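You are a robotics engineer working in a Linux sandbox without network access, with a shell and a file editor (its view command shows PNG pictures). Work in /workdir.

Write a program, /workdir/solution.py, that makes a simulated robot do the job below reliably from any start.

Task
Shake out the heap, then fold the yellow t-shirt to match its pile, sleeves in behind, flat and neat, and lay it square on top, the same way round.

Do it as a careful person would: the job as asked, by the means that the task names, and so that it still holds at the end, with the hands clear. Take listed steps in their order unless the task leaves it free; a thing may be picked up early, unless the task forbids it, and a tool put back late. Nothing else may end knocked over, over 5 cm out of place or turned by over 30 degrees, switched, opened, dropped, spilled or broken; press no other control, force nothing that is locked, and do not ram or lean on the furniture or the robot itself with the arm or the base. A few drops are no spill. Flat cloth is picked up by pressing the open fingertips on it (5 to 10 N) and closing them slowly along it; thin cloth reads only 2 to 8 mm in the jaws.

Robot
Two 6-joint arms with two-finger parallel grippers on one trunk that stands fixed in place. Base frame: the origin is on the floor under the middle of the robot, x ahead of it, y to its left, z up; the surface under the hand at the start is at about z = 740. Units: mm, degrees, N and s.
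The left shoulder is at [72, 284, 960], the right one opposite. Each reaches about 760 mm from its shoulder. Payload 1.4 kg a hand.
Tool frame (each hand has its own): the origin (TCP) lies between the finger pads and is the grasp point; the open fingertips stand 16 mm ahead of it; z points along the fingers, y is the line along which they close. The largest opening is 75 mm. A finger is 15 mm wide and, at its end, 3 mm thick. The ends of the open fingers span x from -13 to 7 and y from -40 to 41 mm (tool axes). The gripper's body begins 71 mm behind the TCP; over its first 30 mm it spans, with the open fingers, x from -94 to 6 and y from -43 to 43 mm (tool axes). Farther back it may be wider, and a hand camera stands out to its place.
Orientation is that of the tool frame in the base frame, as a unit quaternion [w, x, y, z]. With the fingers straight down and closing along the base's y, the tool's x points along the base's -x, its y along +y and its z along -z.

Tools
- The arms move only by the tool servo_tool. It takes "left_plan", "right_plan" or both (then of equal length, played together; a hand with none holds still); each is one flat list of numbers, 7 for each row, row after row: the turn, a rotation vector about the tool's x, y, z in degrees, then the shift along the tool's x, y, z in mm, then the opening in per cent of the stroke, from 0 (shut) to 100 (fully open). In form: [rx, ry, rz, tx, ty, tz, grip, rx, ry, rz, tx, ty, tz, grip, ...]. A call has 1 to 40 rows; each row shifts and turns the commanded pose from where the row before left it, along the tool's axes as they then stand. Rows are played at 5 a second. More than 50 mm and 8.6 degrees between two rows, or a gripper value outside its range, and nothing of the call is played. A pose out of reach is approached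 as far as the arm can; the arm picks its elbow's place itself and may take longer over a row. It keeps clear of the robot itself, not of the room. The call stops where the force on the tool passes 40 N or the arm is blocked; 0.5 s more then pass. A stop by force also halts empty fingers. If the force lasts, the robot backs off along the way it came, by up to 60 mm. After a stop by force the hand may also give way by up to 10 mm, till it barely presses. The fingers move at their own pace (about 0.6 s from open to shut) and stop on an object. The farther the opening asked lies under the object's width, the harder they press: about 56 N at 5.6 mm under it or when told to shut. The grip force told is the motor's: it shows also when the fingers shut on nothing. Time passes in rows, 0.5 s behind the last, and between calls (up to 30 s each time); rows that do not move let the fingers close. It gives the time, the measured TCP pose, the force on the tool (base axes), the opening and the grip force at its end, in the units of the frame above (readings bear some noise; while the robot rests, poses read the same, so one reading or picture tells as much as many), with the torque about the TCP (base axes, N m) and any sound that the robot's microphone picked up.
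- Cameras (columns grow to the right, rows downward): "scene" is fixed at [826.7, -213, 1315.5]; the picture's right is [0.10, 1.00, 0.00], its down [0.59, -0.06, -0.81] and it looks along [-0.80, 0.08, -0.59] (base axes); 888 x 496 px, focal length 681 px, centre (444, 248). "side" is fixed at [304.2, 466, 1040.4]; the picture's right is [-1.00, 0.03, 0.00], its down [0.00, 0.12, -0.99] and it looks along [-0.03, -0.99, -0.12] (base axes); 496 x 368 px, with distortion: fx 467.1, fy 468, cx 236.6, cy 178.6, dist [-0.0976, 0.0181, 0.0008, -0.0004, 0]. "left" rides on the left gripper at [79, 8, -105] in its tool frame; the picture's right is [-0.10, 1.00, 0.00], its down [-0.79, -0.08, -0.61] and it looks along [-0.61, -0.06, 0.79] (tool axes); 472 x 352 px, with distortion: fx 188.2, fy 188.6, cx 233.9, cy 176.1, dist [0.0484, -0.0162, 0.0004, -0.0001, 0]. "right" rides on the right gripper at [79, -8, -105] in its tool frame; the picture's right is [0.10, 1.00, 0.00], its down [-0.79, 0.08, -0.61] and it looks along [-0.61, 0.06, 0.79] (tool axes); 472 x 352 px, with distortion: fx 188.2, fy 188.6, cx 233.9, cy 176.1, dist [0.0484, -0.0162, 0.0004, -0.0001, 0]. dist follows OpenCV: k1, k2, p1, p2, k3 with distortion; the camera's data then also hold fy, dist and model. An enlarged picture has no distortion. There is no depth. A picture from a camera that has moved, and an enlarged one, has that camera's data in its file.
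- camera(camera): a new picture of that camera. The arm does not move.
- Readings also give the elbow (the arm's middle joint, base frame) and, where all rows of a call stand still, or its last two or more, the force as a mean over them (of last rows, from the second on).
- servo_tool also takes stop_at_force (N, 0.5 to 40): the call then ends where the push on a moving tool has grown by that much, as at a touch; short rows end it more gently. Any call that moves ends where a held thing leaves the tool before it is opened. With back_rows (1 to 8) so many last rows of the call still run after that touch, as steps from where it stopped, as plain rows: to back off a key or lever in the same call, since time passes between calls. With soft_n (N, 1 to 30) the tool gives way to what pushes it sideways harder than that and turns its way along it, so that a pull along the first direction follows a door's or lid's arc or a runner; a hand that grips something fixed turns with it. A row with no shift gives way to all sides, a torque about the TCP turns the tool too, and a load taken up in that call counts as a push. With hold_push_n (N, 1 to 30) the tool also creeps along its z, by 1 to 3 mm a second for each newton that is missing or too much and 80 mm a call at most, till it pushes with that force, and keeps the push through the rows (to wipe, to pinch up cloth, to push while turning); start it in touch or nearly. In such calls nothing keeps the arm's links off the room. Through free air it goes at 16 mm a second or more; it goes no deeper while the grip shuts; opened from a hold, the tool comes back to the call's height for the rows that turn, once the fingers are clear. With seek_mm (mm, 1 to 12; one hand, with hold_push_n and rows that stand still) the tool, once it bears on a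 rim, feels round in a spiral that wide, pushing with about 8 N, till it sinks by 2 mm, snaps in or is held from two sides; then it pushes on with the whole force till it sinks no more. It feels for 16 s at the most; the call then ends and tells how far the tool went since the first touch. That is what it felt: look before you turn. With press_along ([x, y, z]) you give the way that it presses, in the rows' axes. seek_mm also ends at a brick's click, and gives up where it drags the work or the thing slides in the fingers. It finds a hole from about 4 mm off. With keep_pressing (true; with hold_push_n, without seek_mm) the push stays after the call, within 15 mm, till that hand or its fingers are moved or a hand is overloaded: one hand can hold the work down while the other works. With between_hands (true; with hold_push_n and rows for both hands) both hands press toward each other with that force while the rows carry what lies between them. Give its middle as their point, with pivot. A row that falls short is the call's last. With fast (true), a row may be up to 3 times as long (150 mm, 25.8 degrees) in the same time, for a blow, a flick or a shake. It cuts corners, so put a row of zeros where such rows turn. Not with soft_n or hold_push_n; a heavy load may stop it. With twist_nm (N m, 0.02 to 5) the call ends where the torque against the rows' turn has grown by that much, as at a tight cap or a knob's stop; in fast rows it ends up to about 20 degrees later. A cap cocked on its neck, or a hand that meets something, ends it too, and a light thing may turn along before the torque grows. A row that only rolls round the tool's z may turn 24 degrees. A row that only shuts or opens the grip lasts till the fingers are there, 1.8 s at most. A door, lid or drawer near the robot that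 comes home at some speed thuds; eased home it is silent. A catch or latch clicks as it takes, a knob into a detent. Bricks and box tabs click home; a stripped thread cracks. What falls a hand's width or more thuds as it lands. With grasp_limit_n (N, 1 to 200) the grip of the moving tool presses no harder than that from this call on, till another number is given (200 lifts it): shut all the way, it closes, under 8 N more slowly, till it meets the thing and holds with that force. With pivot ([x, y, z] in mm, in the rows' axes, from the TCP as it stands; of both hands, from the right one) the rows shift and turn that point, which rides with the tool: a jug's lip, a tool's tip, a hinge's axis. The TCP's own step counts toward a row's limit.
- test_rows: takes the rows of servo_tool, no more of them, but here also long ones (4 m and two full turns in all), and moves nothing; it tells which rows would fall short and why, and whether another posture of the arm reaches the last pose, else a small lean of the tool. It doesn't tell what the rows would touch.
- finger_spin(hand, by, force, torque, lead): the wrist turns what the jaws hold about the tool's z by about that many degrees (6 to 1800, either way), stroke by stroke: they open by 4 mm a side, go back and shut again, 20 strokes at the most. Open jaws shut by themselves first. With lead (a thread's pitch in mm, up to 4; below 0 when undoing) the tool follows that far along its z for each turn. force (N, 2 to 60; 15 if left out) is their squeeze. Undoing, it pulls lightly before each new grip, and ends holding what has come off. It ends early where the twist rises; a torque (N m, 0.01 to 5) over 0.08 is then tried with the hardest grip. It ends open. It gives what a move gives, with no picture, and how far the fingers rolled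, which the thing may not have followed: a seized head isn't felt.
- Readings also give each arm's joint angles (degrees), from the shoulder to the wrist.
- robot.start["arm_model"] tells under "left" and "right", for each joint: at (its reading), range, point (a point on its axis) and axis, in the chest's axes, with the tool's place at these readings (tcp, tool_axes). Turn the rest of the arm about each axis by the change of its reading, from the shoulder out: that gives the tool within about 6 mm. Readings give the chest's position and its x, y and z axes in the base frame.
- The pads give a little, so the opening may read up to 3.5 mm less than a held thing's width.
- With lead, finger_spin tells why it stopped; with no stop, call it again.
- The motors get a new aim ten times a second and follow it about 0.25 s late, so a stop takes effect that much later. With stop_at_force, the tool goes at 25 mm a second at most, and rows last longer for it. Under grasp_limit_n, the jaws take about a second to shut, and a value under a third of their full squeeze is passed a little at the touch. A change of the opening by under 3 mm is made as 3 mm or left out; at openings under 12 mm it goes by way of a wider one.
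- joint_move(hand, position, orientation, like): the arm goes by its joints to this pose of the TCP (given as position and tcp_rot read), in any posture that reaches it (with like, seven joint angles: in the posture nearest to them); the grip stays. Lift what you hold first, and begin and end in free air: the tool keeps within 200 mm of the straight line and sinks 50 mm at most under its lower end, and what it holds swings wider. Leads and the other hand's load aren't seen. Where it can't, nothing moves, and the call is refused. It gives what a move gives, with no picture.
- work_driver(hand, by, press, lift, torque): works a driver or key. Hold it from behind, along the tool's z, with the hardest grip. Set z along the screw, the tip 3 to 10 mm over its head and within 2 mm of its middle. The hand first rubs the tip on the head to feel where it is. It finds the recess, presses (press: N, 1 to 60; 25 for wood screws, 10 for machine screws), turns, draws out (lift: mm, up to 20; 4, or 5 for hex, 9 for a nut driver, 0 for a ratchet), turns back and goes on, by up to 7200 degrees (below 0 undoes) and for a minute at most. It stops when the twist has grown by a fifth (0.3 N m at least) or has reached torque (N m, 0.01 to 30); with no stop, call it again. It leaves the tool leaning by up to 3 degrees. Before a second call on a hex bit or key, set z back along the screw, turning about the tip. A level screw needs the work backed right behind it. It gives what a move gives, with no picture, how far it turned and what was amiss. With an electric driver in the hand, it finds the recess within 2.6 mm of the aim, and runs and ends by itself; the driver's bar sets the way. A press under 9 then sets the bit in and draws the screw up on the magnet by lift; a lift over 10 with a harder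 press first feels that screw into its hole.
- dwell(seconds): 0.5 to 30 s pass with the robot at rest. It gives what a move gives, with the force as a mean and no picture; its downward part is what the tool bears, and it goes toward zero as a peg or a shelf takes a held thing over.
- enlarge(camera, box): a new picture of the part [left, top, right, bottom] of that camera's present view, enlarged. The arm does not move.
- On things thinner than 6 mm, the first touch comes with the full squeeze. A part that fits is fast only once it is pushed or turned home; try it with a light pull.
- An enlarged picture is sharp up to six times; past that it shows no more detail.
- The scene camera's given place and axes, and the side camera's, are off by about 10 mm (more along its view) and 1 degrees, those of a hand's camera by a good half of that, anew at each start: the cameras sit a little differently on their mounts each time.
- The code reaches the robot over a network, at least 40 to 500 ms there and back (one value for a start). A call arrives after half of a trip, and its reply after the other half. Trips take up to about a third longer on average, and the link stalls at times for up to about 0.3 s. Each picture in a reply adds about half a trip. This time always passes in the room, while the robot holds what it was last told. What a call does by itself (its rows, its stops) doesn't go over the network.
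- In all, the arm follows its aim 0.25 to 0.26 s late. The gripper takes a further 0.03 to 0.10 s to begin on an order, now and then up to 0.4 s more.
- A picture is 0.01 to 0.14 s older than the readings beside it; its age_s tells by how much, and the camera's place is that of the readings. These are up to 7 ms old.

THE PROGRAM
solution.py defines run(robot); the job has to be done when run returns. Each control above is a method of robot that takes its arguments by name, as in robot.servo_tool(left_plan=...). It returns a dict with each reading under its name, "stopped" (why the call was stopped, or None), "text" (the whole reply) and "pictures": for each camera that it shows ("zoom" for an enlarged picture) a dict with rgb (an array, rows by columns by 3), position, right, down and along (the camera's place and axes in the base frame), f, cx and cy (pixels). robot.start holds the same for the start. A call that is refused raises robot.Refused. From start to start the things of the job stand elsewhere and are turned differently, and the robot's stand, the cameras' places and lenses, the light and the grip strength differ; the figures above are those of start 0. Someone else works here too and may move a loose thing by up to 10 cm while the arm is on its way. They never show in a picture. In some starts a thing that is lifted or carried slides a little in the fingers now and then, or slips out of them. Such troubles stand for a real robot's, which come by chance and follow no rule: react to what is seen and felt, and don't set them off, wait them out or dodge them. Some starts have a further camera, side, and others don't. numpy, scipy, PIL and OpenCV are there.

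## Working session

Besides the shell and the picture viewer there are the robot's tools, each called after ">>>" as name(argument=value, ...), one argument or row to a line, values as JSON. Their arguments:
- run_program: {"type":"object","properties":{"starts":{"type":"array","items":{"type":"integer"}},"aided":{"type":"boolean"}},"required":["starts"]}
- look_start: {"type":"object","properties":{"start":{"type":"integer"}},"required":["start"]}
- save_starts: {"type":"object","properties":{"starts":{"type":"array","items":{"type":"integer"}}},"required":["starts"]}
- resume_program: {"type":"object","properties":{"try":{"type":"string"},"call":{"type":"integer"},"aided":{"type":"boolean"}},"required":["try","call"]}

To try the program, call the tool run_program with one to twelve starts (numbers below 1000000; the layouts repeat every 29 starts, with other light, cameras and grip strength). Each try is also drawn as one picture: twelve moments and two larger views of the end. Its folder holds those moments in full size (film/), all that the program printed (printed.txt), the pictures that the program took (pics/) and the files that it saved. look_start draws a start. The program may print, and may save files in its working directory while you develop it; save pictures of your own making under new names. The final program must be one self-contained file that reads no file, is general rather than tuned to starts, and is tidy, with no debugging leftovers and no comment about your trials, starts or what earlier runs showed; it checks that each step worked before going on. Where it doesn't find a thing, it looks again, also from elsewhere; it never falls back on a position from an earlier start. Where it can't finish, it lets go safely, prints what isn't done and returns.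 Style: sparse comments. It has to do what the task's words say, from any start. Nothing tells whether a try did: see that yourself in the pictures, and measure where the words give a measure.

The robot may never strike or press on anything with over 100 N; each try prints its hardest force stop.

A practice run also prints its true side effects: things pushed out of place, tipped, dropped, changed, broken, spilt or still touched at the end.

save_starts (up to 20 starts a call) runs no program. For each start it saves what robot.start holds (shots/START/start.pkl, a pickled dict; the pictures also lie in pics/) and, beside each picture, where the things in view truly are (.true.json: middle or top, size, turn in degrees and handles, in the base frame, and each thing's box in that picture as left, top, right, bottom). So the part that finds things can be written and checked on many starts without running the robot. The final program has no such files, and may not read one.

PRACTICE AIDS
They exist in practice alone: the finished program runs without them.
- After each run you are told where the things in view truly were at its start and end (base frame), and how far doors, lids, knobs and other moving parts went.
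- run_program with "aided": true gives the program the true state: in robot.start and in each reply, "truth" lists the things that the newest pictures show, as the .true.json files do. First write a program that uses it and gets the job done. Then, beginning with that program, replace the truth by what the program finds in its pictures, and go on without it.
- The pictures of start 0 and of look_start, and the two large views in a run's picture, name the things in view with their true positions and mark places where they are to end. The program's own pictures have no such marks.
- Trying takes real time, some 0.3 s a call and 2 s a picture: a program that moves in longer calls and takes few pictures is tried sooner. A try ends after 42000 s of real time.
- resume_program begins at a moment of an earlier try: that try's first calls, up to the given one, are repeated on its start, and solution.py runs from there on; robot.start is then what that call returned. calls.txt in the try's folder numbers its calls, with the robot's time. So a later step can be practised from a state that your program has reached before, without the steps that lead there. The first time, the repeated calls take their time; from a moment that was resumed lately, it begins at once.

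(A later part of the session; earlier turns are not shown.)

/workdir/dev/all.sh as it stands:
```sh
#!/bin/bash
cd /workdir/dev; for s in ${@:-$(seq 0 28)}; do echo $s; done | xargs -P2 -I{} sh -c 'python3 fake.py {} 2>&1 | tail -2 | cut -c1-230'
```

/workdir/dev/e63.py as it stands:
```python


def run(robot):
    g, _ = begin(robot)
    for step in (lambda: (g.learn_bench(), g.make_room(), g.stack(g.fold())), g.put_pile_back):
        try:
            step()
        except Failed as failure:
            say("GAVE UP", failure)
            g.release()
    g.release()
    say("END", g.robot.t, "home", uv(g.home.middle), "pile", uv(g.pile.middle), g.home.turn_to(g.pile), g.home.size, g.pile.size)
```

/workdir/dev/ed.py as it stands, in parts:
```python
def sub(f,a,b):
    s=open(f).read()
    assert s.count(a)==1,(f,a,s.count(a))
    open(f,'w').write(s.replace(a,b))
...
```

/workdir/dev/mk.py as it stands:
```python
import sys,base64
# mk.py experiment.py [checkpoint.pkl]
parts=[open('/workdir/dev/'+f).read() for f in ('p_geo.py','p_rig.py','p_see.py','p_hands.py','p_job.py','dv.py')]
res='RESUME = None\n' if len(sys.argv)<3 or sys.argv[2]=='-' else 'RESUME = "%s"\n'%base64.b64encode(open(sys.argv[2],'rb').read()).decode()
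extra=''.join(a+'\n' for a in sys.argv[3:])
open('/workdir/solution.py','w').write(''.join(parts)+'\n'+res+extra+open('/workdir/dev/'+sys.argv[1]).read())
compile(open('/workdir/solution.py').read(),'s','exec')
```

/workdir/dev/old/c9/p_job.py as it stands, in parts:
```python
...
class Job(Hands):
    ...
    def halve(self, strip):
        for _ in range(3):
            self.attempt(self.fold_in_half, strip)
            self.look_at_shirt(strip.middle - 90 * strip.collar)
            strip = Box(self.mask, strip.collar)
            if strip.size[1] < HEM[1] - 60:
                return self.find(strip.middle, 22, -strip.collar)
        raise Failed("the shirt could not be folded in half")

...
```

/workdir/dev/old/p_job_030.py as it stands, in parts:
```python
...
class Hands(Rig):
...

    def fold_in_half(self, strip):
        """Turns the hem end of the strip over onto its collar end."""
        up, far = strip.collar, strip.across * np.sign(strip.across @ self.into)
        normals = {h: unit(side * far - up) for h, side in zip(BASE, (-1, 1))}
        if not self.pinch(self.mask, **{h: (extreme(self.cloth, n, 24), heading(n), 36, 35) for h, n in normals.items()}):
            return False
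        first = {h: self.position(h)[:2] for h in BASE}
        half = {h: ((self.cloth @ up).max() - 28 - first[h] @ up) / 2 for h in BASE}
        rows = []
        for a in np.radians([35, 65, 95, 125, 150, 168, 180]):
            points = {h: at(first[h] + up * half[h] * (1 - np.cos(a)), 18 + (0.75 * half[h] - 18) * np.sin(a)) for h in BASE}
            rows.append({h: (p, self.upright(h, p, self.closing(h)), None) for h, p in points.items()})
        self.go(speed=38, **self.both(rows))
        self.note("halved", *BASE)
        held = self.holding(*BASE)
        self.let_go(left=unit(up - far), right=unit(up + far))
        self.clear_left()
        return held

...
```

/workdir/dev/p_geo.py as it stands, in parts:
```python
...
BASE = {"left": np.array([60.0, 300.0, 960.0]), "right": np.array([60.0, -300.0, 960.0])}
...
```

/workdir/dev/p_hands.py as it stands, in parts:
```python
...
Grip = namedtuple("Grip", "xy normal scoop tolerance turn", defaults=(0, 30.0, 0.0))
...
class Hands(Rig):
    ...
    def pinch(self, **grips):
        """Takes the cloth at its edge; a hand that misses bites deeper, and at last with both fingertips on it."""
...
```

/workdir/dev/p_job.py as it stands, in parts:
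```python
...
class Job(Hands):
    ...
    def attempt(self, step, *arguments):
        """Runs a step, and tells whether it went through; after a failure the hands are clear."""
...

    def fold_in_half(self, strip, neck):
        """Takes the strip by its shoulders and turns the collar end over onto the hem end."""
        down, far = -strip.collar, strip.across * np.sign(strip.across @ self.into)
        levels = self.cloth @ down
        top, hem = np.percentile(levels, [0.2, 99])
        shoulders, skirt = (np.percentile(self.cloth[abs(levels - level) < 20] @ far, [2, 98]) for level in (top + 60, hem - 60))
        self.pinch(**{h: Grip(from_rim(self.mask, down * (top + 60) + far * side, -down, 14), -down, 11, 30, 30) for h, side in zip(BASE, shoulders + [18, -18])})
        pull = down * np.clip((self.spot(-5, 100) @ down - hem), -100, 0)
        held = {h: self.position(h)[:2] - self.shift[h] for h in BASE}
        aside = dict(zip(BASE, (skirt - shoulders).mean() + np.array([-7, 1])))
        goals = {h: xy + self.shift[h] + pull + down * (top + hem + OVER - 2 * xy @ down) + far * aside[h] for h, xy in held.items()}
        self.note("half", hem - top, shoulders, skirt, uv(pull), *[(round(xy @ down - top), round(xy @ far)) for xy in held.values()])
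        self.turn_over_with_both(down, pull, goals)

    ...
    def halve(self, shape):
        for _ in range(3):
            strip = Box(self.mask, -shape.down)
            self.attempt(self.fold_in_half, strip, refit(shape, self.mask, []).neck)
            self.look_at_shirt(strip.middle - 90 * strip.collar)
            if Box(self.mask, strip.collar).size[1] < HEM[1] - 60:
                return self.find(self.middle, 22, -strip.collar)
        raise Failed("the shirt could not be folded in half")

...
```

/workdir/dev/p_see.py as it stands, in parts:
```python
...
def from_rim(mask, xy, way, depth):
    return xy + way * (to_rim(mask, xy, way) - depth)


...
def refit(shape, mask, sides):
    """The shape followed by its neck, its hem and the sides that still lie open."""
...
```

```bash
cd /workdir/runs; for d in 067_start*; do echo "## $d"; awk '/^    box/{buf=""} {buf=buf"\n"$0} /^    half /{print buf; exit}' $d/log.txt | grep -E "aim|pressed|closed|pinched|half" | cut -c1-170; done | head -150
```

```text
## 067_start29
    aim left [ 2. -2.] 0.96 [ 2. -1.  7.]
    aim right [10.  2.] 0.95 [ 3. -2.  1.]
pressed  #229 t=322.2 l uv [265. 373. 747.] err [ 1.  9. 21.] F [-0. -2. 10.] open 33.8 st [29. -5. -8.]
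pressed  #229 t=322.2 r uv [280. 506. 746.] err [ 6.  4. 21.] F [0. 2. 6.] open 32.0 st [ 2. 15. 84.]
closed   #230 t=323.8 l uv [248. 381. 746.] err [ 2. 16. 23.] F [ 0. -1.  4.] open 0.0 st [29. -5. -8.]
closed   #230 t=323.8 r uv [276. 501. 744.] err [14.  4. 22.] F [-0.  2.  7.] open 1.8 st [ 2. 15. 84.]
pinched  #231 t=324.7 l uv [250. 373. 757.] err [ 0. -2. -2.] F [1. 1. 0.] open 0.0 st [29. -5. -8.]
pinched  #231 t=324.7 r uv [266. 497. 753.] err [-2. -4. -4.] F [-1. -1.  0.] open 1.8 st [ 2. 15. 84.]
    aim left [ 2. -2.] 0.96 [ 2. -3.  7.]
pressed  #234 t=328.5 l uv [258. 380. 748.] err [ 0. 16. 22.] F [0. 1. 4.] open 33.8 st [28. -1. -7.]
closed   #235 t=330.0 l uv [242. 384. 748.] err [ 2. 19. 26.] F [ 0. -1.  5.] open 2.5 st [28. -1. -7.]
pinched  #236 t=330.9 l uv [244. 371. 753.] err [ 0. -4. -5.] F [ 1. -0. -0.] open 2.5 st [28. -1. -7.]
    half 379.5 [382. 547.] [387. 545.] [ 88. -10.] (31, 393) (31, 517)
## 067_start31
    aim left [-0.  4.] 0.97 [2. 0. 5.]
    aim right [12.  6.] 0.93 [ 0.  1. -8.]
pressed  #184 t=235.7 l uv [286. 417. 747.] err [ 2.  8. 21.] F [-0. -7. 10.] open 33.9 st [ 44. -10.  -2.]
pressed  #184 t=235.7 r uv [295. 533. 747.] err [ 5.  4. 23.] F [ 1. -1.  8.] open 47.3 st [ 14. -11.  15.]
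closed   #185 t=237.1 l uv [283. 418. 745.] err [17. 11. 23.] F [ 2. -5. 10.] open 0.0 st [ 44. -10.  -2.]
closed   #185 t=237.1 r uv [283. 551. 745.] err [13.  6. 25.] F [-2. -2.  6.] open 4.0 st [ 14. -11.  15.]
pinched  #186 t=238.0 l uv [274. 414. 751.] err [ 4. -6. -9.] F [ 0. -1. -1.] open 0.0 st [ 44. -10.  -2.]
pinched  #186 t=238.0 r uv [282. 547. 759.] err [-0. -1.  2.] F [-3. -1.  0.] open 4.0 st [ 14. -11.  15.]
    aim left [ 6. -4.] 0.91 [-2.  5. -5.]
pressed  #189 t=241.4 l uv [278. 433. 746.] err [ 2.  9. 21.] F [-0. -7. 10.] open 33.9 st [44. -7.  0.]
closed   #190 t=242.9 l uv [279. 435. 745.] err [22. 13. 24.] F [ 2. -6. 11.] open 0.0 st [44. -7.  0.]
pinched  #191 t=243.7 l uv [264. 431. 752.] err [ 2. -4. -8.] F [-1. -1. -1.] open 0.0 st [44. -7.  0.]
    aim left [14. -8.] 0.91 [-0.  1. -8.]
pressed  #194 t=247.2 l uv [269. 445. 747.] err [-0. 15. 26.] F [-1. -1.  3.] open 26.0 st [44. -3.  3.]
closed   #195 t=248.8 l uv [262. 447. 747.] err [ 4. 19. 29.] F [ 0. -1.  3.] open 2.0 st [44. -3.  3.]
CLOSE ['fold_in_half', 'pinch', 'close_on', 'go'] gap now -2.2343845519117593
    aim left [-2.  8.] 0.98 [4. 4. 1.]
    aim right [12.  6.] 0.96 [ -3.   3. -12.]
pressed  #210 t=270.8 l uv [286. 435. 748.] err [ 4. 10. 22.] F [ 1. -8.  9.] open 40.7 st [ 50. -17.   3.]
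pressed  #210 t=270.8 r uv [301. 548. 747.] err [ 6.  1. 24.] F [ 0. -1.  9.] open 37.8 st [ 16. -12.  15.]
closed   #211 t=272.2 l uv [285. 435. 746.] err [26. 16. 24.] F [ 4. -4.  7.] open 0.0 st [ 50. -17.   3.]
closed   #211 t=272.2 r uv [295. 565. 746.] err [16.  5. 26.] F [-1. -1.  4.] open 4.2 st [ 16. -12.  15.]
pinched  #212 t=273.0 l uv [271. 425. 748.] err [  6.  -8. -13.] F [1. 1. 0.] open 0.0 st [ 50. -17.   3.]
pinched  #212 t=273.0 r uv [294. 561. 757.] err [ 3. -2.  0.] F [-3. -2.  0.] open 4.0 st [ 16. -12.  15.]
    aim left [4. 6.] 0.94 [2. 3. 9.]
pressed  #215 t=276.6 l uv [280. 438. 747.] err [ 1.  9. 22.] F [ 0. -8. 10.] open 40.9 st [ 51. -14.   6.]
closed   #216 t=278.0 l uv [280. 439. 746.] err [23. 16. 24.] F [ 1. -5.  7.] open 0.0 st [ 51. -14.   6.]
pinched  #217 t=278.9 l uv [273. 436. 748.] err [ 11.  -2. -13.] F [ 0. -1. -1.] open 0.0 st [ 51. -14.   6.]
    aim left [12.  2.] 0.95 [-2.  3. -6.]
pressed  #220 t=282.5 l uv [268. 455. 748.] err [-2. 14. 27.] F [ 0. -0.  3.] open 26.0 st [ 51. -10.   8.]
closed   #221 t=283.9 l uv [264. 454. 748.] err [ 4. 18. 30.] F [ 0. -0.  4.] open 2.0 st [ 51. -10.   8.]
pinched  #222 t=284.8 l uv [265. 452. 750.] err [ 5.  2. -8.] F [-0.  3. -0.] open 2.0 st [ 51. -10.   8.]
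    half 369.28 [437. 580.] [434. 583.] [72. -3.] (35, 457) (13, 570)
## 067_start32
    aim left [-2.  6.] 0.96 [2. 2. 2.]
    aim right [ 4. -2.] 0.95 [-2.  4.  2.]
pressed  #187 t=262.2 l uv [275. 390. 747.] err [ 3. 12. 19.] F [0. 0. 2.] open 32.8 st [49. -2. -9.]
pressed  #187 t=262.2 r uv [282. 531. 743.] err [10.  2. 18.] F [2. 0. 7.] open 36.8 st [ 11. -11.  29.]
closed   #188 t=263.8 l uv [255. 394. 748.] err [ 1. 17. 23.] F [-0.  1.  3.] open 1.6 st [49. -2. -9.]
closed   #188 t=263.8 r uv [272. 539. 743.] err [18.  2. 21.] F [ 1. -1.  8.] open 2.4 st [ 11. -11.  29.]
pinched  #189 t=264.7 l uv [257. 387. 751.] err [-2. -3. -9.] F [ 0. -1. -1.] open 1.6 st [49. -2. -9.]
pinched  #189 t=264.7 r uv [264. 534. 755.] err [-0. -7. -0.] F [-3. -1.  0.] open 2.2 st [ 11. -11.  29.]
    half 374.44 [403. 573.] [410. 570.] [77. -8.] (29, 418) (35, 556)
## 067_start35
    aim left [ -2. -10.] 0.97 [1. 2. 4.]
    aim right [-0.  8.] 0.93 [ 1. -4. -2.]
pressed  #199 t=274.5 l uv [258. 422. 745.] err [ 2. 10. 20.] F [-0. -4.  8.] open 33.6 st [41. -3. -8.]
pressed  #199 t=274.5 r uv [282. 543. 748.] err [ 5.  8. 26.] F [ 1. -1. 10.] open 38.1 st [  3.   3. -99.]
closed   #200 t=275.9 l uv [250. 423. 743.] err [13. 11. 21.] F [ 2. -4.  6.] open 0.0 st [41. -3. -8.]
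closed   #200 t=275.9 r uv [273. 540. 745.] err [11. 12. 26.] F [-0. -2.  9.] open 0.0 st [  3.   3. -99.]
pinched  #201 t=276.8 l uv [248. 423. 754.] err [ 7. -2. -5.] F [-0. -1.  0.] open 0.0 st [41. -3. -8.]
pinched  #201 t=276.8 r uv [267. 536. 756.] err [-2.  4.  1.] F [-3. -2. -0.] open 0.0 st [  3.   3. -99.]
    aim left [12. -4.] 0.97 [-1. -1. -5.]
    aim right [14.  6.] 0.95 [ 0. -2.  4.]
pressed  #205 t=280.7 l uv [265. 425. 744.] err [-1.  8. 19.] F [-1. -4.  9.] open 33.9 st [40. -0. -7.]
pressed  #205 t=280.7 r uv [281. 552. 749.] err [ 3.  7. 27.] F [-0. -1.  9.] open 38.1 st [  2.   3. -99.]
closed   #206 t=282.2 l uv [263. 426. 743.] err [15.  9. 21.] F [ 1. -4.  7.] open 0.0 st [40. -0. -7.]
closed   #206 t=282.2 r uv [273. 549. 747.] err [10. 11. 28.] F [ 2. -0.  7.] open 2.1 st [  2.   3. -99.]
pinched  #207 t=283.1 l uv [259. 425. 754.] err [ 7. -5. -6.] F [ 0. -2. -0.] open 0.0 st [40. -0. -7.]
pinched  #207 t=283.1 r uv [270. 546. 763.] err [-0.  3.  9.] F [-4. -2.  1.] open 2.1 st [  2.   3. -99.]
    aim left [ 22. -10.] 0.94 [-0. -1. -0.]
pressed  #210 t=286.7 l uv [255. 445. 747.] err [-2. 17. 26.] F [ 0. -0.  3.] open 25.9 st [40.  4. -5.]
closed   #211 t=288.2 l uv [250. 446. 747.] err [ 3. 19. 29.] F [ 0. -0.  3.] open 2.4 st [40.  4. -5.]
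pinched  #212 t=289.1 l uv [249. 440. 758.] err [ 2. -1.  1.] F [ 0. -3.  0.] open 2.4 st [40.  4. -5.]
    half 382.76 [421. 586.] [426. 585.] [93. -9.] (37, 438) (32, 561)
## 067_start37
    aim left [-0.  2.] 0.97 [3. 2. 6.]
    aim right [ 8. -6.] 0.92 [2. 2. 4.]
pressed  #174 t=216.0 l uv [320. 381. 748.] err [ 4.  8. 22.] F [ 0. -6. 11.] open 36.0 st [ 36. -10.  -0.]
pressed  #174 t=216.0 r uv [333. 500. 746.] err [11.  3. 22.] F [-1. -1.  7.] open 45.0 st [ 19. -11.   9.]
closed   #175 t=217.9 l uv [301. 392. 749.] err [ 5. 21. 26.] F [0. 1. 2.] open 1.8 st [ 36. -10.  -0.]
closed   #175 t=217.9 r uv [324. 521. 745.] err [18.  4. 24.] F [-0. -2.  8.] open 3.2 st [ 19. -11.   9.]
pinched  #176 t=219.0 l uv [302. 386. 755.] err [ 1.  4. -4.] F [ 0.  1. -1.] open 1.8 st [ 36. -10.  -0.]
pinched  #176 t=219.0 r uv [319. 511. 757.] err [-1. -7. -0.] F [ 0. -2. -1.] open 3.2 st [ 19. -11.   9.]
    half 379.24 [408. 562.] [409. 561.] [43. -6.] (25, 427) (25, 542)
## 067_start38
    aim left [-0.  2.] 0.94 [-3.  3.  5.]
    aim right [ 4. -4.] 0.94 [ 2. -1.  5.]
pressed  #224 t=267.1 l uv [284. 383. 750.] err [-0.  8. 22.] F [-1. -8. 12.] open 41.7 st [ 44. -10.  -1.]
pressed  #224 t=267.1 r uv [301. 500. 745.] err [10.  1. 19.] F [ 1. -0.  6.] open 46.4 st [ 13. -12.  19.]
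closed   #225 t=268.6 l uv [262. 391. 749.] err [ 1. 19. 25.] F [0. 1. 3.] open 2.0 st [ 44. -10.  -1.]
closed   #225 t=268.6 r uv [288. 516. 744.] err [17.  2. 21.] F [-1. -2.  5.] open 3.5 st [ 13. -12.  19.]
pinched  #226 t=269.4 l uv [264. 389. 755.] err [-2.  5. -5.] F [-1.  2. -1.] open 2.0 st [ 44. -10.  -1.]
pinched  #226 t=269.4 r uv [281. 509. 761.] err [-1. -7.  5.] F [ 0. -1.  0.] open 3.1 st [ 13. -12.  19.]
    half 381.63 [409. 572.] [419. 570.] [ 76. -15.] (31, 434) (35, 549)
## 067_start39
    aim left [-0.  2.] 0.97 [0. 1. 3.]
    aim right [ 2. -4.] 0.89 [-0. -0.  1.]
pressed  #228 t=331.7 l uv [275. 433. 749.] err [ 2. 13. 24.] F [ 0. -7. 10.] open 39.0 st [44. -7. -4.]
pressed  #228 t=331.7 r uv [291. 552. 746.] err [ 7.  3. 22.] F [ 0. -1.  8.] open 46.4 st [ 17. -11.  10.]
closed   #229 t=333.3 l uv [251. 438. 751.] err [ 0. 20. 28.] F [-0.  0.  3.] open 0.0 st [44. -7. -4.]
closed   #229 t=333.3 r uv [278. 575. 746.] err [13.  9. 25.] F [ 0. -1.  5.] open 3.1 st [ 17. -11.  10.]
pinched  #230 t=334.3 l uv [254. 427. 750.] err [ -2.  -5. -11.] F [-1. -1.  0.] open 0.0 st [44. -7. -4.]
pinched  #230 t=334.3 r uv [274. 570. 758.] err [-3.  1.  1.] F [-3. -3.  0.] open 3.1 st [ 17. -11.  10.]
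    aim left [-0. -8.] 0.95 [-3.  1. -8.]
pressed  #233 t=338.3 l uv [262. 444. 750.] err [-0. 15. 24.] F [ 0. -1.  2.] open 39.0 st [44. -4. -2.]
closed   #234 t=339.9 l uv [239. 446. 751.] err [-1. 19. 29.] F [ 0. -0.  3.] open 2.7 st [44. -4. -2.]
pinched  #235 t=341.0 l uv [242. 441. 756.] err [-3. -0. -5.] F [-1. -0. -0.] open 2.7 st [44. -4. -2.]
    half 380.17 [445. 608.] [453. 609.] [ 82. -10.] (39, 463) (27, 596)
## 067_start42
    aim left [ 2. -2.] 0.95 [5. 1. 6.]
    aim right [2. 2.] 0.96 [ 2. -4.  6.]
pressed  #185 t=222.3 l uv [281. 373. 745.] err [ 4.  8. 19.] F [ 2. -5. 10.] open 34.0 st [32. -6. -6.]
pressed  #185 t=222.3 r uv [284. 507. 746.] err [ 4.  7. 21.] F [-2.  1.  7.] open 36.7 st [ 3. 11. 86.]
closed   #186 t=223.7 l uv [282. 374. 743.] err [23.  8. 20.] F [ 2. -3.  8.] open 0.0 st [32. -6. -6.]
closed   #186 t=223.7 r uv [279. 502. 744.] err [14.  8. 22.] F [0. 2. 8.] open 3.4 st [ 3. 11. 86.]
pinched  #187 t=224.7 l uv [267. 370. 752.] err [ 5. -6. -7.] F [ 0.  1. -0.] open 0.0 st [32. -6. -6.]
pinched  #187 t=224.7 r uv [271. 497. 759.] err [-1. -1.  2.] F [-2.  0. -1.] open 3.2 st [ 3. 11. 86.]
    aim left [4. 4.] 0.97 [ 4. -2. 11.]
pressed  #190 t=227.7 l uv [277. 368. 744.] err [-1.  6. 17.] F [-1. -4. 11.] open 33.8 st [32. -2. -5.]
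closed   #191 t=229.1 l uv [278. 369. 743.] err [18.  6. 20.] F [ 2. -4.  8.] open 1.5 st [32. -2. -5.]
pinched  #192 t=229.9 l uv [267. 365. 750.] err [ 4. -7. -9.] F [ 0. -1. -1.] open 1.5 st [32. -2. -5.]
    half 380.63 [378. 544.] [385. 544.] [82. -7.] (28, 385) (32, 517)
## 067_start44
    aim left [ 6. -8.] 0.96 [ 1. -0.  7.]
    aim right [-2.  2.] 0.96 [ 4. -1.  4.]
pressed  #234 t=304.7 l uv [263. 389. 744.] err [ 3.  8. 17.] F [-0. -7. 10.] open 33.3 st [37. -3. -9.]
pressed  #234 t=304.7 r uv [274. 494. 745.] err [ 4.  3. 19.] F [-1.  2.  8.] open 30.7 st [ 1. 11. 85.]
closed   #235 t=306.1 l uv [262. 389. 742.] err [19.  8. 18.] F [ 2. -5.  7.] open 0.0 st [37. -3. -9.]
closed   #235 t=306.1 r uv [271. 491. 744.] err [13.  5. 21.] F [0. 2. 9.] open 3.5 st [ 1. 11. 85.]
pinched  #236 t=307.0 l uv [252. 385. 747.] err [  5.  -8. -12.] F [ 0. -1.  0.] open 0.0 st [37. -3. -9.]
pinched  #236 t=307.0 r uv [264. 488. 757.] err [ 0. -0.  1.] F [-1. -0. -0.] open 3.5 st [ 1. 11. 85.]
    aim left [12. -6.] 0.97 [ 4. -2. 10.]
pressed  #239 t=310.3 l uv [259. 388. 743.] err [ 1.  7. 16.] F [-1. -6. 11.] open 33.0 st [36.  0. -8.]
closed   #240 t=311.8 l uv [246. 390. 742.] err [ 4.  8. 18.] F [ 0. -3.  4.] open 0.0 st [36.  0. -8.]
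pinched  #241 t=312.6 l uv [246. 387. 749.] err [  1.  -6. -11.] F [-1.  1. -0.] open 0.0 st [36. -0. -8.]
    aim left [ 16. -12.] 0.97 [ 2. -1.  6.]
pressed  #244 t=315.9 l uv [246. 404. 743.] err [-2. 13. 20.] F [ 1. -0.  2.] open 25.9 st [36.  4. -6.]
closed   #245 t=317.4 l uv [241. 406. 743.] err [ 4. 16. 23.] F [ 1. -1.  4.] open 2.9 st [36.  4. -6.]
pinched  #246 t=318.2 l uv [240. 399. 749.] err [ 3. -4. -7.] F [ 0. -0. -1.] open 2.7 st [36.  4. -6.]
    half 381.69 [391. 544.] [397. 542.] [ 88. -10.] (44, 403) (29, 518)
## 067_start45
    aim left [-0.  4.] 0.96 [2. 1. 6.]
    aim right [-0.  2.] 0.96 [ 2. -3.  0.]
pressed  #362 t=469.7 l uv [249. 425. 748.] err [ 1.  9. 24.] F [-0. -3.  8.] open 33.8 st [33. -4. -9.]
```

```bash
cd /workdir/runs; for d in 067_start45* 067_start48* 067_start50*; do echo "## $d"; awk '/^    box/{buf=""} {buf=buf"\n"$0} /^    half /{print buf}' $d/log.txt | grep -E "aim|pressed|closed|half" | cut -c1-150; done | head -70; cd ../dev; cat ed.py; cat judge.py; cat last.py stage.py
```

```text
## 067_start45
    aim left [-0.  4.] 0.96 [2. 1. 6.]
    aim right [-0.  2.] 0.96 [ 2. -3.  0.]
pressed  #362 t=469.7 l uv [249. 425. 748.] err [ 1.  9. 24.] F [-0. -3.  8.] open 33.8 st [33. -4. -9.]
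pressed  #362 t=469.7 r uv [261. 544. 745.] err [ 6.  6. 19.] F [-0.  1.  6.] open 32.8 st [ 4. 16. 89.]
closed   #363 t=471.1 l uv [231. 433. 748.] err [ 3. 17. 28.] F [ 1. -0.  4.] open 2.2 st [33. -4. -9.]
closed   #363 t=471.1 r uv [258. 540. 744.] err [15. 10. 21.] F [2. 1. 5.] open 2.2 st [ 4. 16. 89.]
    half 383.97 [431. 580.] [442. 576.] [100.  -8.] (34, 452) (22, 555)
    aim left [-0.  4.] 0.96 [2. 1. 6.]
    aim right [-0.  2.] 0.96 [ 2. -3.  0.]
pressed  #362 t=469.7 l uv [249. 425. 748.] err [ 1.  9. 24.] F [-0. -3.  8.] open 33.8 st [33. -4. -9.]
pressed  #362 t=469.7 r uv [261. 544. 745.] err [ 6.  6. 19.] F [-0.  1.  6.] open 32.8 st [ 4. 16. 89.]
closed   #363 t=471.1 l uv [231. 433. 748.] err [ 3. 17. 28.] F [ 1. -0.  4.] open 2.2 st [33. -4. -9.]
closed   #363 t=471.1 r uv [258. 540. 744.] err [15. 10. 21.] F [2. 1. 5.] open 2.2 st [ 4. 16. 89.]
    half 383.97 [431. 580.] [442. 576.] [100.  -8.] (34, 452) (22, 555)
CLOSE ['attempt', 'fold_in_half', 'turn_over_with_both', 'go'] gap now 1.2386074722334115
    aim left [-0. 10.] 0.97 [1. 2. 5.]
    aim right [-2.  4.] 0.96 [ 3. -1. -2.]
pressed  #379 t=489.5 l uv [250. 424. 749.] err [-2. 10. 24.] F [-1. -4. 10.] open 35.3 st [41. -3. -9.]
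pressed  #379 t=489.5 r uv [263. 544. 743.] err [ 6.  8. 20.] F [0. 0. 7.] open 27.0 st [ 2. -0. 89.]
closed   #380 t=490.9 l uv [234. 431. 750.] err [ 2. 18. 29.] F [ 0. -0.  3.] open 2.2 st [40. -3. -9.]
closed   #380 t=490.9 r uv [260. 542. 743.] err [13. 12. 22.] F [0. 2. 6.] open 2.2 st [ 2. -0. 89.]
    half 379.75 [430. 581.] [444. 580.] [100.  -7.] (39, 448) (25, 556)
    aim left [-0.  4.] 0.96 [2. 1. 6.]
    aim right [-0.  2.] 0.96 [ 2. -3.  0.]
pressed  #362 t=469.7 l uv [249. 425. 748.] err [ 1.  9. 24.] F [-0. -3.  8.] open 33.8 st [33. -4. -9.]
pressed  #362 t=469.7 r uv [261. 544. 745.] err [ 6.  6. 19.] F [-0.  1.  6.] open 32.8 st [ 4. 16. 89.]
closed   #363 t=471.1 l uv [231. 433. 748.] err [ 3. 17. 28.] F [ 1. -0.  4.] open 2.2 st [33. -4. -9.]
closed   #363 t=471.1 r uv [258. 540. 744.] err [15. 10. 21.] F [2. 1. 5.] open 2.2 st [ 4. 16. 89.]
    half 383.97 [431. 580.] [442. 576.] [100.  -8.] (34, 452) (22, 555)
CLOSE ['attempt', 'fold_in_half', 'turn_over_with_both', 'go'] gap now 1.2386074722334115
    aim left [-0. 10.] 0.97 [1. 2. 5.]
    aim right [-2.  4.] 0.96 [ 3. -1. -2.]
pressed  #379 t=489.5 l uv [250. 424. 749.] err [-2. 10. 24.] F [-1. -4. 10.] open 35.3 st [41. -3. -9.]
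pressed  #379 t=489.5 r uv [263. 544. 743.] err [ 6.  8. 20.] F [0. 0. 7.] open 27.0 st [ 2. -0. 89.]
closed   #380 t=490.9 l uv [234. 431. 750.] err [ 2. 18. 29.] F [ 0. -0.  3.] open 2.2 st [40. -3. -9.]
closed   #380 t=490.9 r uv [260. 542. 743.] err [13. 12. 22.] F [0. 2. 6.] open 2.2 st [ 2. -0. 89.]
    half 379.75 [430. 581.] [444. 580.] [100.  -7.] (39, 448) (25, 556)
CLOSE ['attempt', 'fold_in_half', 'turn_over_with_both', 'go'] gap now 0.027884184369895593
    aim left [-0. 10.] 0.96 [1. 3. 6.]
    aim right [-0.  2.] 0.95 [-2. -1. -9.]
pressed  #396 t=509.4 l uv [253. 418. 749.] err [-0.  9. 24.] F [-1. -6.  9.] open 36.7 st [ 41.  -2. -10.]
pressed  #396 t=509.4 r uv [272. 543. 742.] err [ 6.  7. 19.] F [2. 3. 7.] open 26.6 st [ 2. -0. 89.]
closed   #397 t=510.9 l uv [233. 427. 750.] err [ 1. 17. 28.] F [-0. -0.  4.] open 2.2 st [ 41.  -2. -10.]
closed   #397 t=510.9 r uv [268. 540. 740.] err [13. 10. 21.] F [0. 1. 7.] open 0.0 st [ 2. -0. 89.]
    aim right [-2. -0.] 0.96 [5. 0. 8.]
pressed  #401 t=514.8 r uv [259. 534. 743.] err [ 7.  5. 19.] F [2. 2. 6.] open 27.0 st [ 1. -0. 89.]
closed   #402 t=516.2 r uv [256. 532. 742.] err [14.  9. 22.] F [1. 1. 7.] open 2.9 st [ 1. -0. 89.]
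    half 381.15 [431. 582.] [443. 579.] [ 98. -10.] (44, 449) (34, 551)
    aim left [-4.  8.] 0.98 [ 0.  0. -3.]
    aim right [ 4. -2.] 0.96 [-3. -1. -7.]
pressed  #616 t=779.5 l uv [258. 428. 750.] err [-1. 15. 24.] F [ 1. -7. 10.] open 36.4 st [52. -6. -5.]
pressed  #616 t=779.5 r uv [284. 554. 743.] err [ 7.  4. 20.] F [1. 1. 6.] open 43.9 st [ 15. -12.  19.]
closed   #617 t=781.0 l uv [241. 432. 751.] err [ 2. 21. 28.] F [0. 0. 4.] open 2.2 st [52. -6. -5.]
closed   #617 t=781.0 r uv [272. 571. 745.] err [15.  8. 24.] F [-0. -0.  7.] open 0.0 st [ 15. -12.  19.]
    aim right [ 2. -0.] 0.93 [ 1. -2. -4.]
pressed  #621 t=785.0 r uv [276. 557. 743.] err [ 7.  9. 19.] F [0. 1. 9.] open 44.3 st [14. -8. 19.]
closed   #622 t=786.4 r uv [264. 569. 745.] err [14.  8. 24.] F [2. 0. 5.] open 3.2 st [14. -8. 19.]
    half 378.54 [439. 600.] [447. 596.] [ 93. -10.] (35, 459) (32, 586)
## 067_start48
    aim left [-2.  4.] 0.97 [ 0.  4. -0.]
    aim right [ 6. -6.] 0.96 [-1. -1.  7.]
pressed  #240 t=292.0 l uv [272. 440. 753.] err [ 3. 12. 28.] F [  0. -11.  12.] open 36.2 st [52. -7. -5.]
pressed  #240 t=292.0 r uv [286. 547. 747.] err [ 8.  2. 22.] F [ 1. -1. 10.] open 40.3 st [ 14. -10.  12.]
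closed   #241 t=293.4 l uv [251. 446. 754.] err [ 1. 19. 33.] F [0. 0. 4.] open 0.0 st [52. -7. -5.]
closed   #241 t=293.4 r uv [276. 565. 746.] err [15.  6. 25.] F [-1. -2.  6.] open 4.2 st [ 14. -10.  12.]
    aim left [-0. -2.] 0.95 [-3.  1. -7.]
pressed  #245 t=297.6 l uv [263. 451. 754.] err [-1. 17. 29.] F [-0. -2.  3.] open 35.8 st [52. -4. -2.]
closed   #246 t=299.1 l uv [246. 452. 755.] err [ 2. 20. 34.] F [ 1. -0.  3.] open 3.5 st [52. -4. -2.]
    half 378.88 [450. 593.] [453. 600.] [ 94. -10.] (30, 470) (21, 579)
def sub(f,a,b):
    s=open(f).read()
    assert s.count(a)==1,(f,a,s.count(a))
    open(f,'w').write(s.replace(a,b))
def cut(f,a,b,new):
    s=open(f).read(); i=s.index(a); j=s.index(b,i) if b else len(s)
    open(f,'w').write(s[:i]+new+s[j:])
G,R,S,H,J='p_geo.py','p_rig.py','p_see.py','p_hands.py','p_job.py'
import sys,glob,pickle,numpy as np
np.set_printoptions(precision=0,suppress=True,linewidth=200)
for g in sys.argv[1:]:
  for r in sorted(glob.glob('/workdir/runs/'+g),key=lambda d:int(d.split('start')[1])):
    fs=sorted(glob.glob(r+'/v*.pkl'))
    if not fs: continue
    d=pickle.load(open(fs[-1],'rb')); t,p=d['truth']['yellow t-shirt'],d['pile']
    if t['centre'][2]<785: print(r[14:],'not stacked'); continue
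    a=np.radians(p['yaw']+90); k=np.array([np.cos(a),np.sin(a)]); M=np.array([[-k[1],k[0]],k])
    loc=lambda q:(np.array(q)[...,:2]-p['centre'][:2])@M.T
    C=loc(t['corners']); C=C[np.argsort(np.arctan2(C[:,1],C[:,0]))]
    lo,hi=C.min(0),C.max(0)
    print(r[14:].ljust(12),'size',hi-lo-[180,199],'edges out',np.r_[-lo[0]-90,hi[0]-90,-lo[1]-99.5,hi[1]-99.5],'corners in',(np.abs(C)-[90,99.5]).ravel(),'mid',loc(t['centre']),'neck',loc(t['neck']),t['neck'][2]-781,'top',t['top_z']-781,t['lies_open'])
import sys,glob
print(','.join(sorted(glob.glob(d+'/v*.pkl'))[-1].split('runs/')[1][:-9] for d in sorted(glob.glob('/workdir/runs/'+sys.argv[1]),key=lambda d:int(d.split('start')[1])) if glob.glob(d+'/v*.pkl') and 'find' in sorted(glob.glob(d+'/v*.pkl'))[-1]))
# stage.py 'TRYGLOB' marker offset [kind]: names of the view files that many looks before (<=0) or after (>0) the first log line with the marker
import sys,glob,re
out=[]
for d in sorted(glob.glob('/workdir/runs/'+sys.argv[1]),key=lambda d:int(d.split('start')[1])):
    L=open(d+'/log.txt').read().split('\n')
    for spec in sys.argv[2:]:
        mark,off=spec.rsplit(':',1); off=int(off)
        ks=[i for i,l in enumerate(L) if re.search(mark,l)]
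        if not ks: continue
        vs=[(i,re.match(r'== (\w+) #(\d+)',l)) for i,l in enumerate(L) if l.startswith('== ')]
        c=[m for i,m in vs if i>ks[0]][off-1:off] if off>0 else [m for i,m in vs if i<ks[0]][::-1][-off:1-off]
        out+=['%s/v%03d'%(d.split('/')[-1],int(m.group(2))) for m in c]
print(','.join(out))
```

```bash
cd /workdir/dev; mkdir -p old/c17; cp p_*.py old/c17/; python3 - <<'E'
from ed import *
sub(J,'''        self.pinch(**{h: Grip(from_rim(self.mask, down * (top + 60) + far * side, -down, 14), -down, 11, 30, 30) for h, side in zip(BASE, shoulders + [18, -18])})
''','''        left, right = (from_rim(self.mask, down * (top + 60) + far * side, -down, 16) for side in shoulders + [22, -18])
        self.pinch(left=Grip(left + 4 * down, -down, 0, 30, 30), right=Grip(right, -down, 11, 30, 30))
''')
sub(J,'def fold_in_half(self, strip, neck):','def fold_in_half(self, strip):')
sub(J,'self.attempt(self.fold_in_half, strip, refit(shape, self.mask, []).neck)','self.attempt(self.fold_in_half, strip)')
E
python3 mk.py e63.py && ./all.sh 2>&1 | cut -c1-150 | tail -60; grep -l CLOSE /tmp/fake*/log.txt
```

```text
start 1 ['END 310.1999999999999 home [483. 621.] pile [471. 619.] -1.1591339111328125 [177. 195.] [149. 177.]'] pushes 4 slides 1
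start 0 ['END 351.59999999999974 home [473. 641.] pile [461. 638.] -1.4687995910644531 [180. 197.] [151. 178.]'] pushes 4 slides 1
start 2 ['END 311.19999999999993 home [377. 623.] pile [370. 630.] -7.834587097167969 [173. 196.] [151. 178.]'] pushes 4 slides 1
start 3 ['END 315.59999999999985 home [510. 548.] pile [509. 554.] -0.5497283935546875 [178. 197.] [151. 179.]'] pushes 4 slides 1
start 4 ['END 317.99999999999994 home [481. 590.] pile [475. 603.] -0.5396652221679403 [169. 205.] [151. 178.]'] pushes 4 slides 1
start 5 ['END 323.9999999999999 home [456. 605.] pile [451. 613.] 1.8207817077636719 [176. 197.] [151. 179.]'] pushes 4 slides 2
start 6 ['END 333.7999999999999 home [414. 669.] pile [404. 675.] -1.2188739776611328 [176. 195.] [150. 178.]'] pushes 3 slides 1
start 7 ['END 338.19999999999976 home [476. 634.] pile [465. 636.] -4.184914588928223 [180. 193.] [149. 180.]'] pushes 3 slides 1
start 8 ['END 310.9999999999999 home [510. 532.] pile [500. 539.] -2.4712829589844034 [176. 199.] [152. 178.]'] pushes 4 slides 1
start 9 ['END 341.39999999999975 home [475. 639.] pile [468. 645.] -0.9896545410156534 [178. 193.] [151. 179.]'] pushes 3 slides 1
start 10 ['END 346.1999999999998 home [395. 594.] pile [397. 607.] -2.3819122314453125 [171. 199.] [150. 179.]'] pushes 4 slides 1
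start 11 ['END 350.99999999999966 home [474. 602.] pile [473. 604.] -2.8155555725097656 [181. 197.] [151. 178.]'] pushes 4 slides 1
start 12 ['END 313.39999999999986 home [455. 511.] pile [453. 516.] 1.7325248718261719 [174. 195.] [155. 178.]'] pushes 4 slides 1
start 13 ['END 300.9999999999999 home [446. 634.] pile [446. 639.] 3.8478012084960938 [176. 195.] [152. 178.]'] pushes 3 slides 1
start 14 ['END 351.79999999999967 home [474. 602.] pile [473. 604.] -2.8155555725097656 [181. 197.] [151. 178.]'] pushes 4 slides 1
start 15 ['END 352.19999999999965 home [474. 602.] pile [473. 604.] -2.8155555725097656 [181. 197.] [151. 178.]'] pushes 4 slides 1
start 16 ['END 348.19999999999976 home [474. 602.] pile [464. 607.] 0.8069267272949219 [181. 197.] [151. 178.]'] pushes 4 slides 1
start 17 ['END 315.1999999999999 home [474. 602.] pile [473. 604.] -2.8155555725097656 [181. 197.] [151. 178.]'] pushes 4 slides 1
start 18 ['END 351.79999999999967 home [474. 602.] pile [473. 604.] -2.8155555725097656 [181. 197.] [151. 178.]'] pushes 4 slides 1
start 19 ['END 351.79999999999995 home [378. 697.] pile [367. 712.] 0.22490692138671875 [169. 203.] [153. 178.]'] pushes 3 slides 2
start 20 ['END 315.1999999999999 home [474. 602.] pile [473. 604.] -2.8155555725097656 [181. 197.] [151. 178.]'] pushes 4 slides 1
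start 21 ['END 345.9999999999998 home [339. 661.] pile [329. 664.] -0.1850242614746378 [171. 198.] [150. 179.]'] pushes 4 slides 1
start 22 ['END 351.79999999999967 home [474. 602.] pile [473. 604.] -2.8155555725097656 [181. 197.] [151. 178.]'] pushes 4 slides 1
start 23 ['END 351.99999999999966 home [474. 602.] pile [473. 604.] -2.8155555725097656 [181. 197.] [151. 178.]'] pushes 4 slides 1
start 24 ['END 315.1999999999999 home [474. 602.] pile [473. 604.] -2.8155555725097656 [181. 197.] [151. 178.]'] pushes 4 slides 1
start 25 ['END 351.19999999999965 home [474. 602.] pile [473. 604.] -2.8155555725097656 [181. 197.] [151. 178.]'] pushes 4 slides 1
start 26 ['END 348.19999999999976 home [474. 602.] pile [464. 607.] 0.8069267272949219 [181. 197.] [151. 178.]'] pushes 4 slides 1
start 27 ['END 346.59999999999974 home [446. 577.] pile [435. 585.] 0.0 [171. 200.] [150. 179.]'] pushes 4 slides 1
start 28 ['END 308.5999999999998 home [487. 515.] pile [483. 523.] -0.8110847473144531 [175. 195.] [151. 177.]'] pushes 4 slides 1
```

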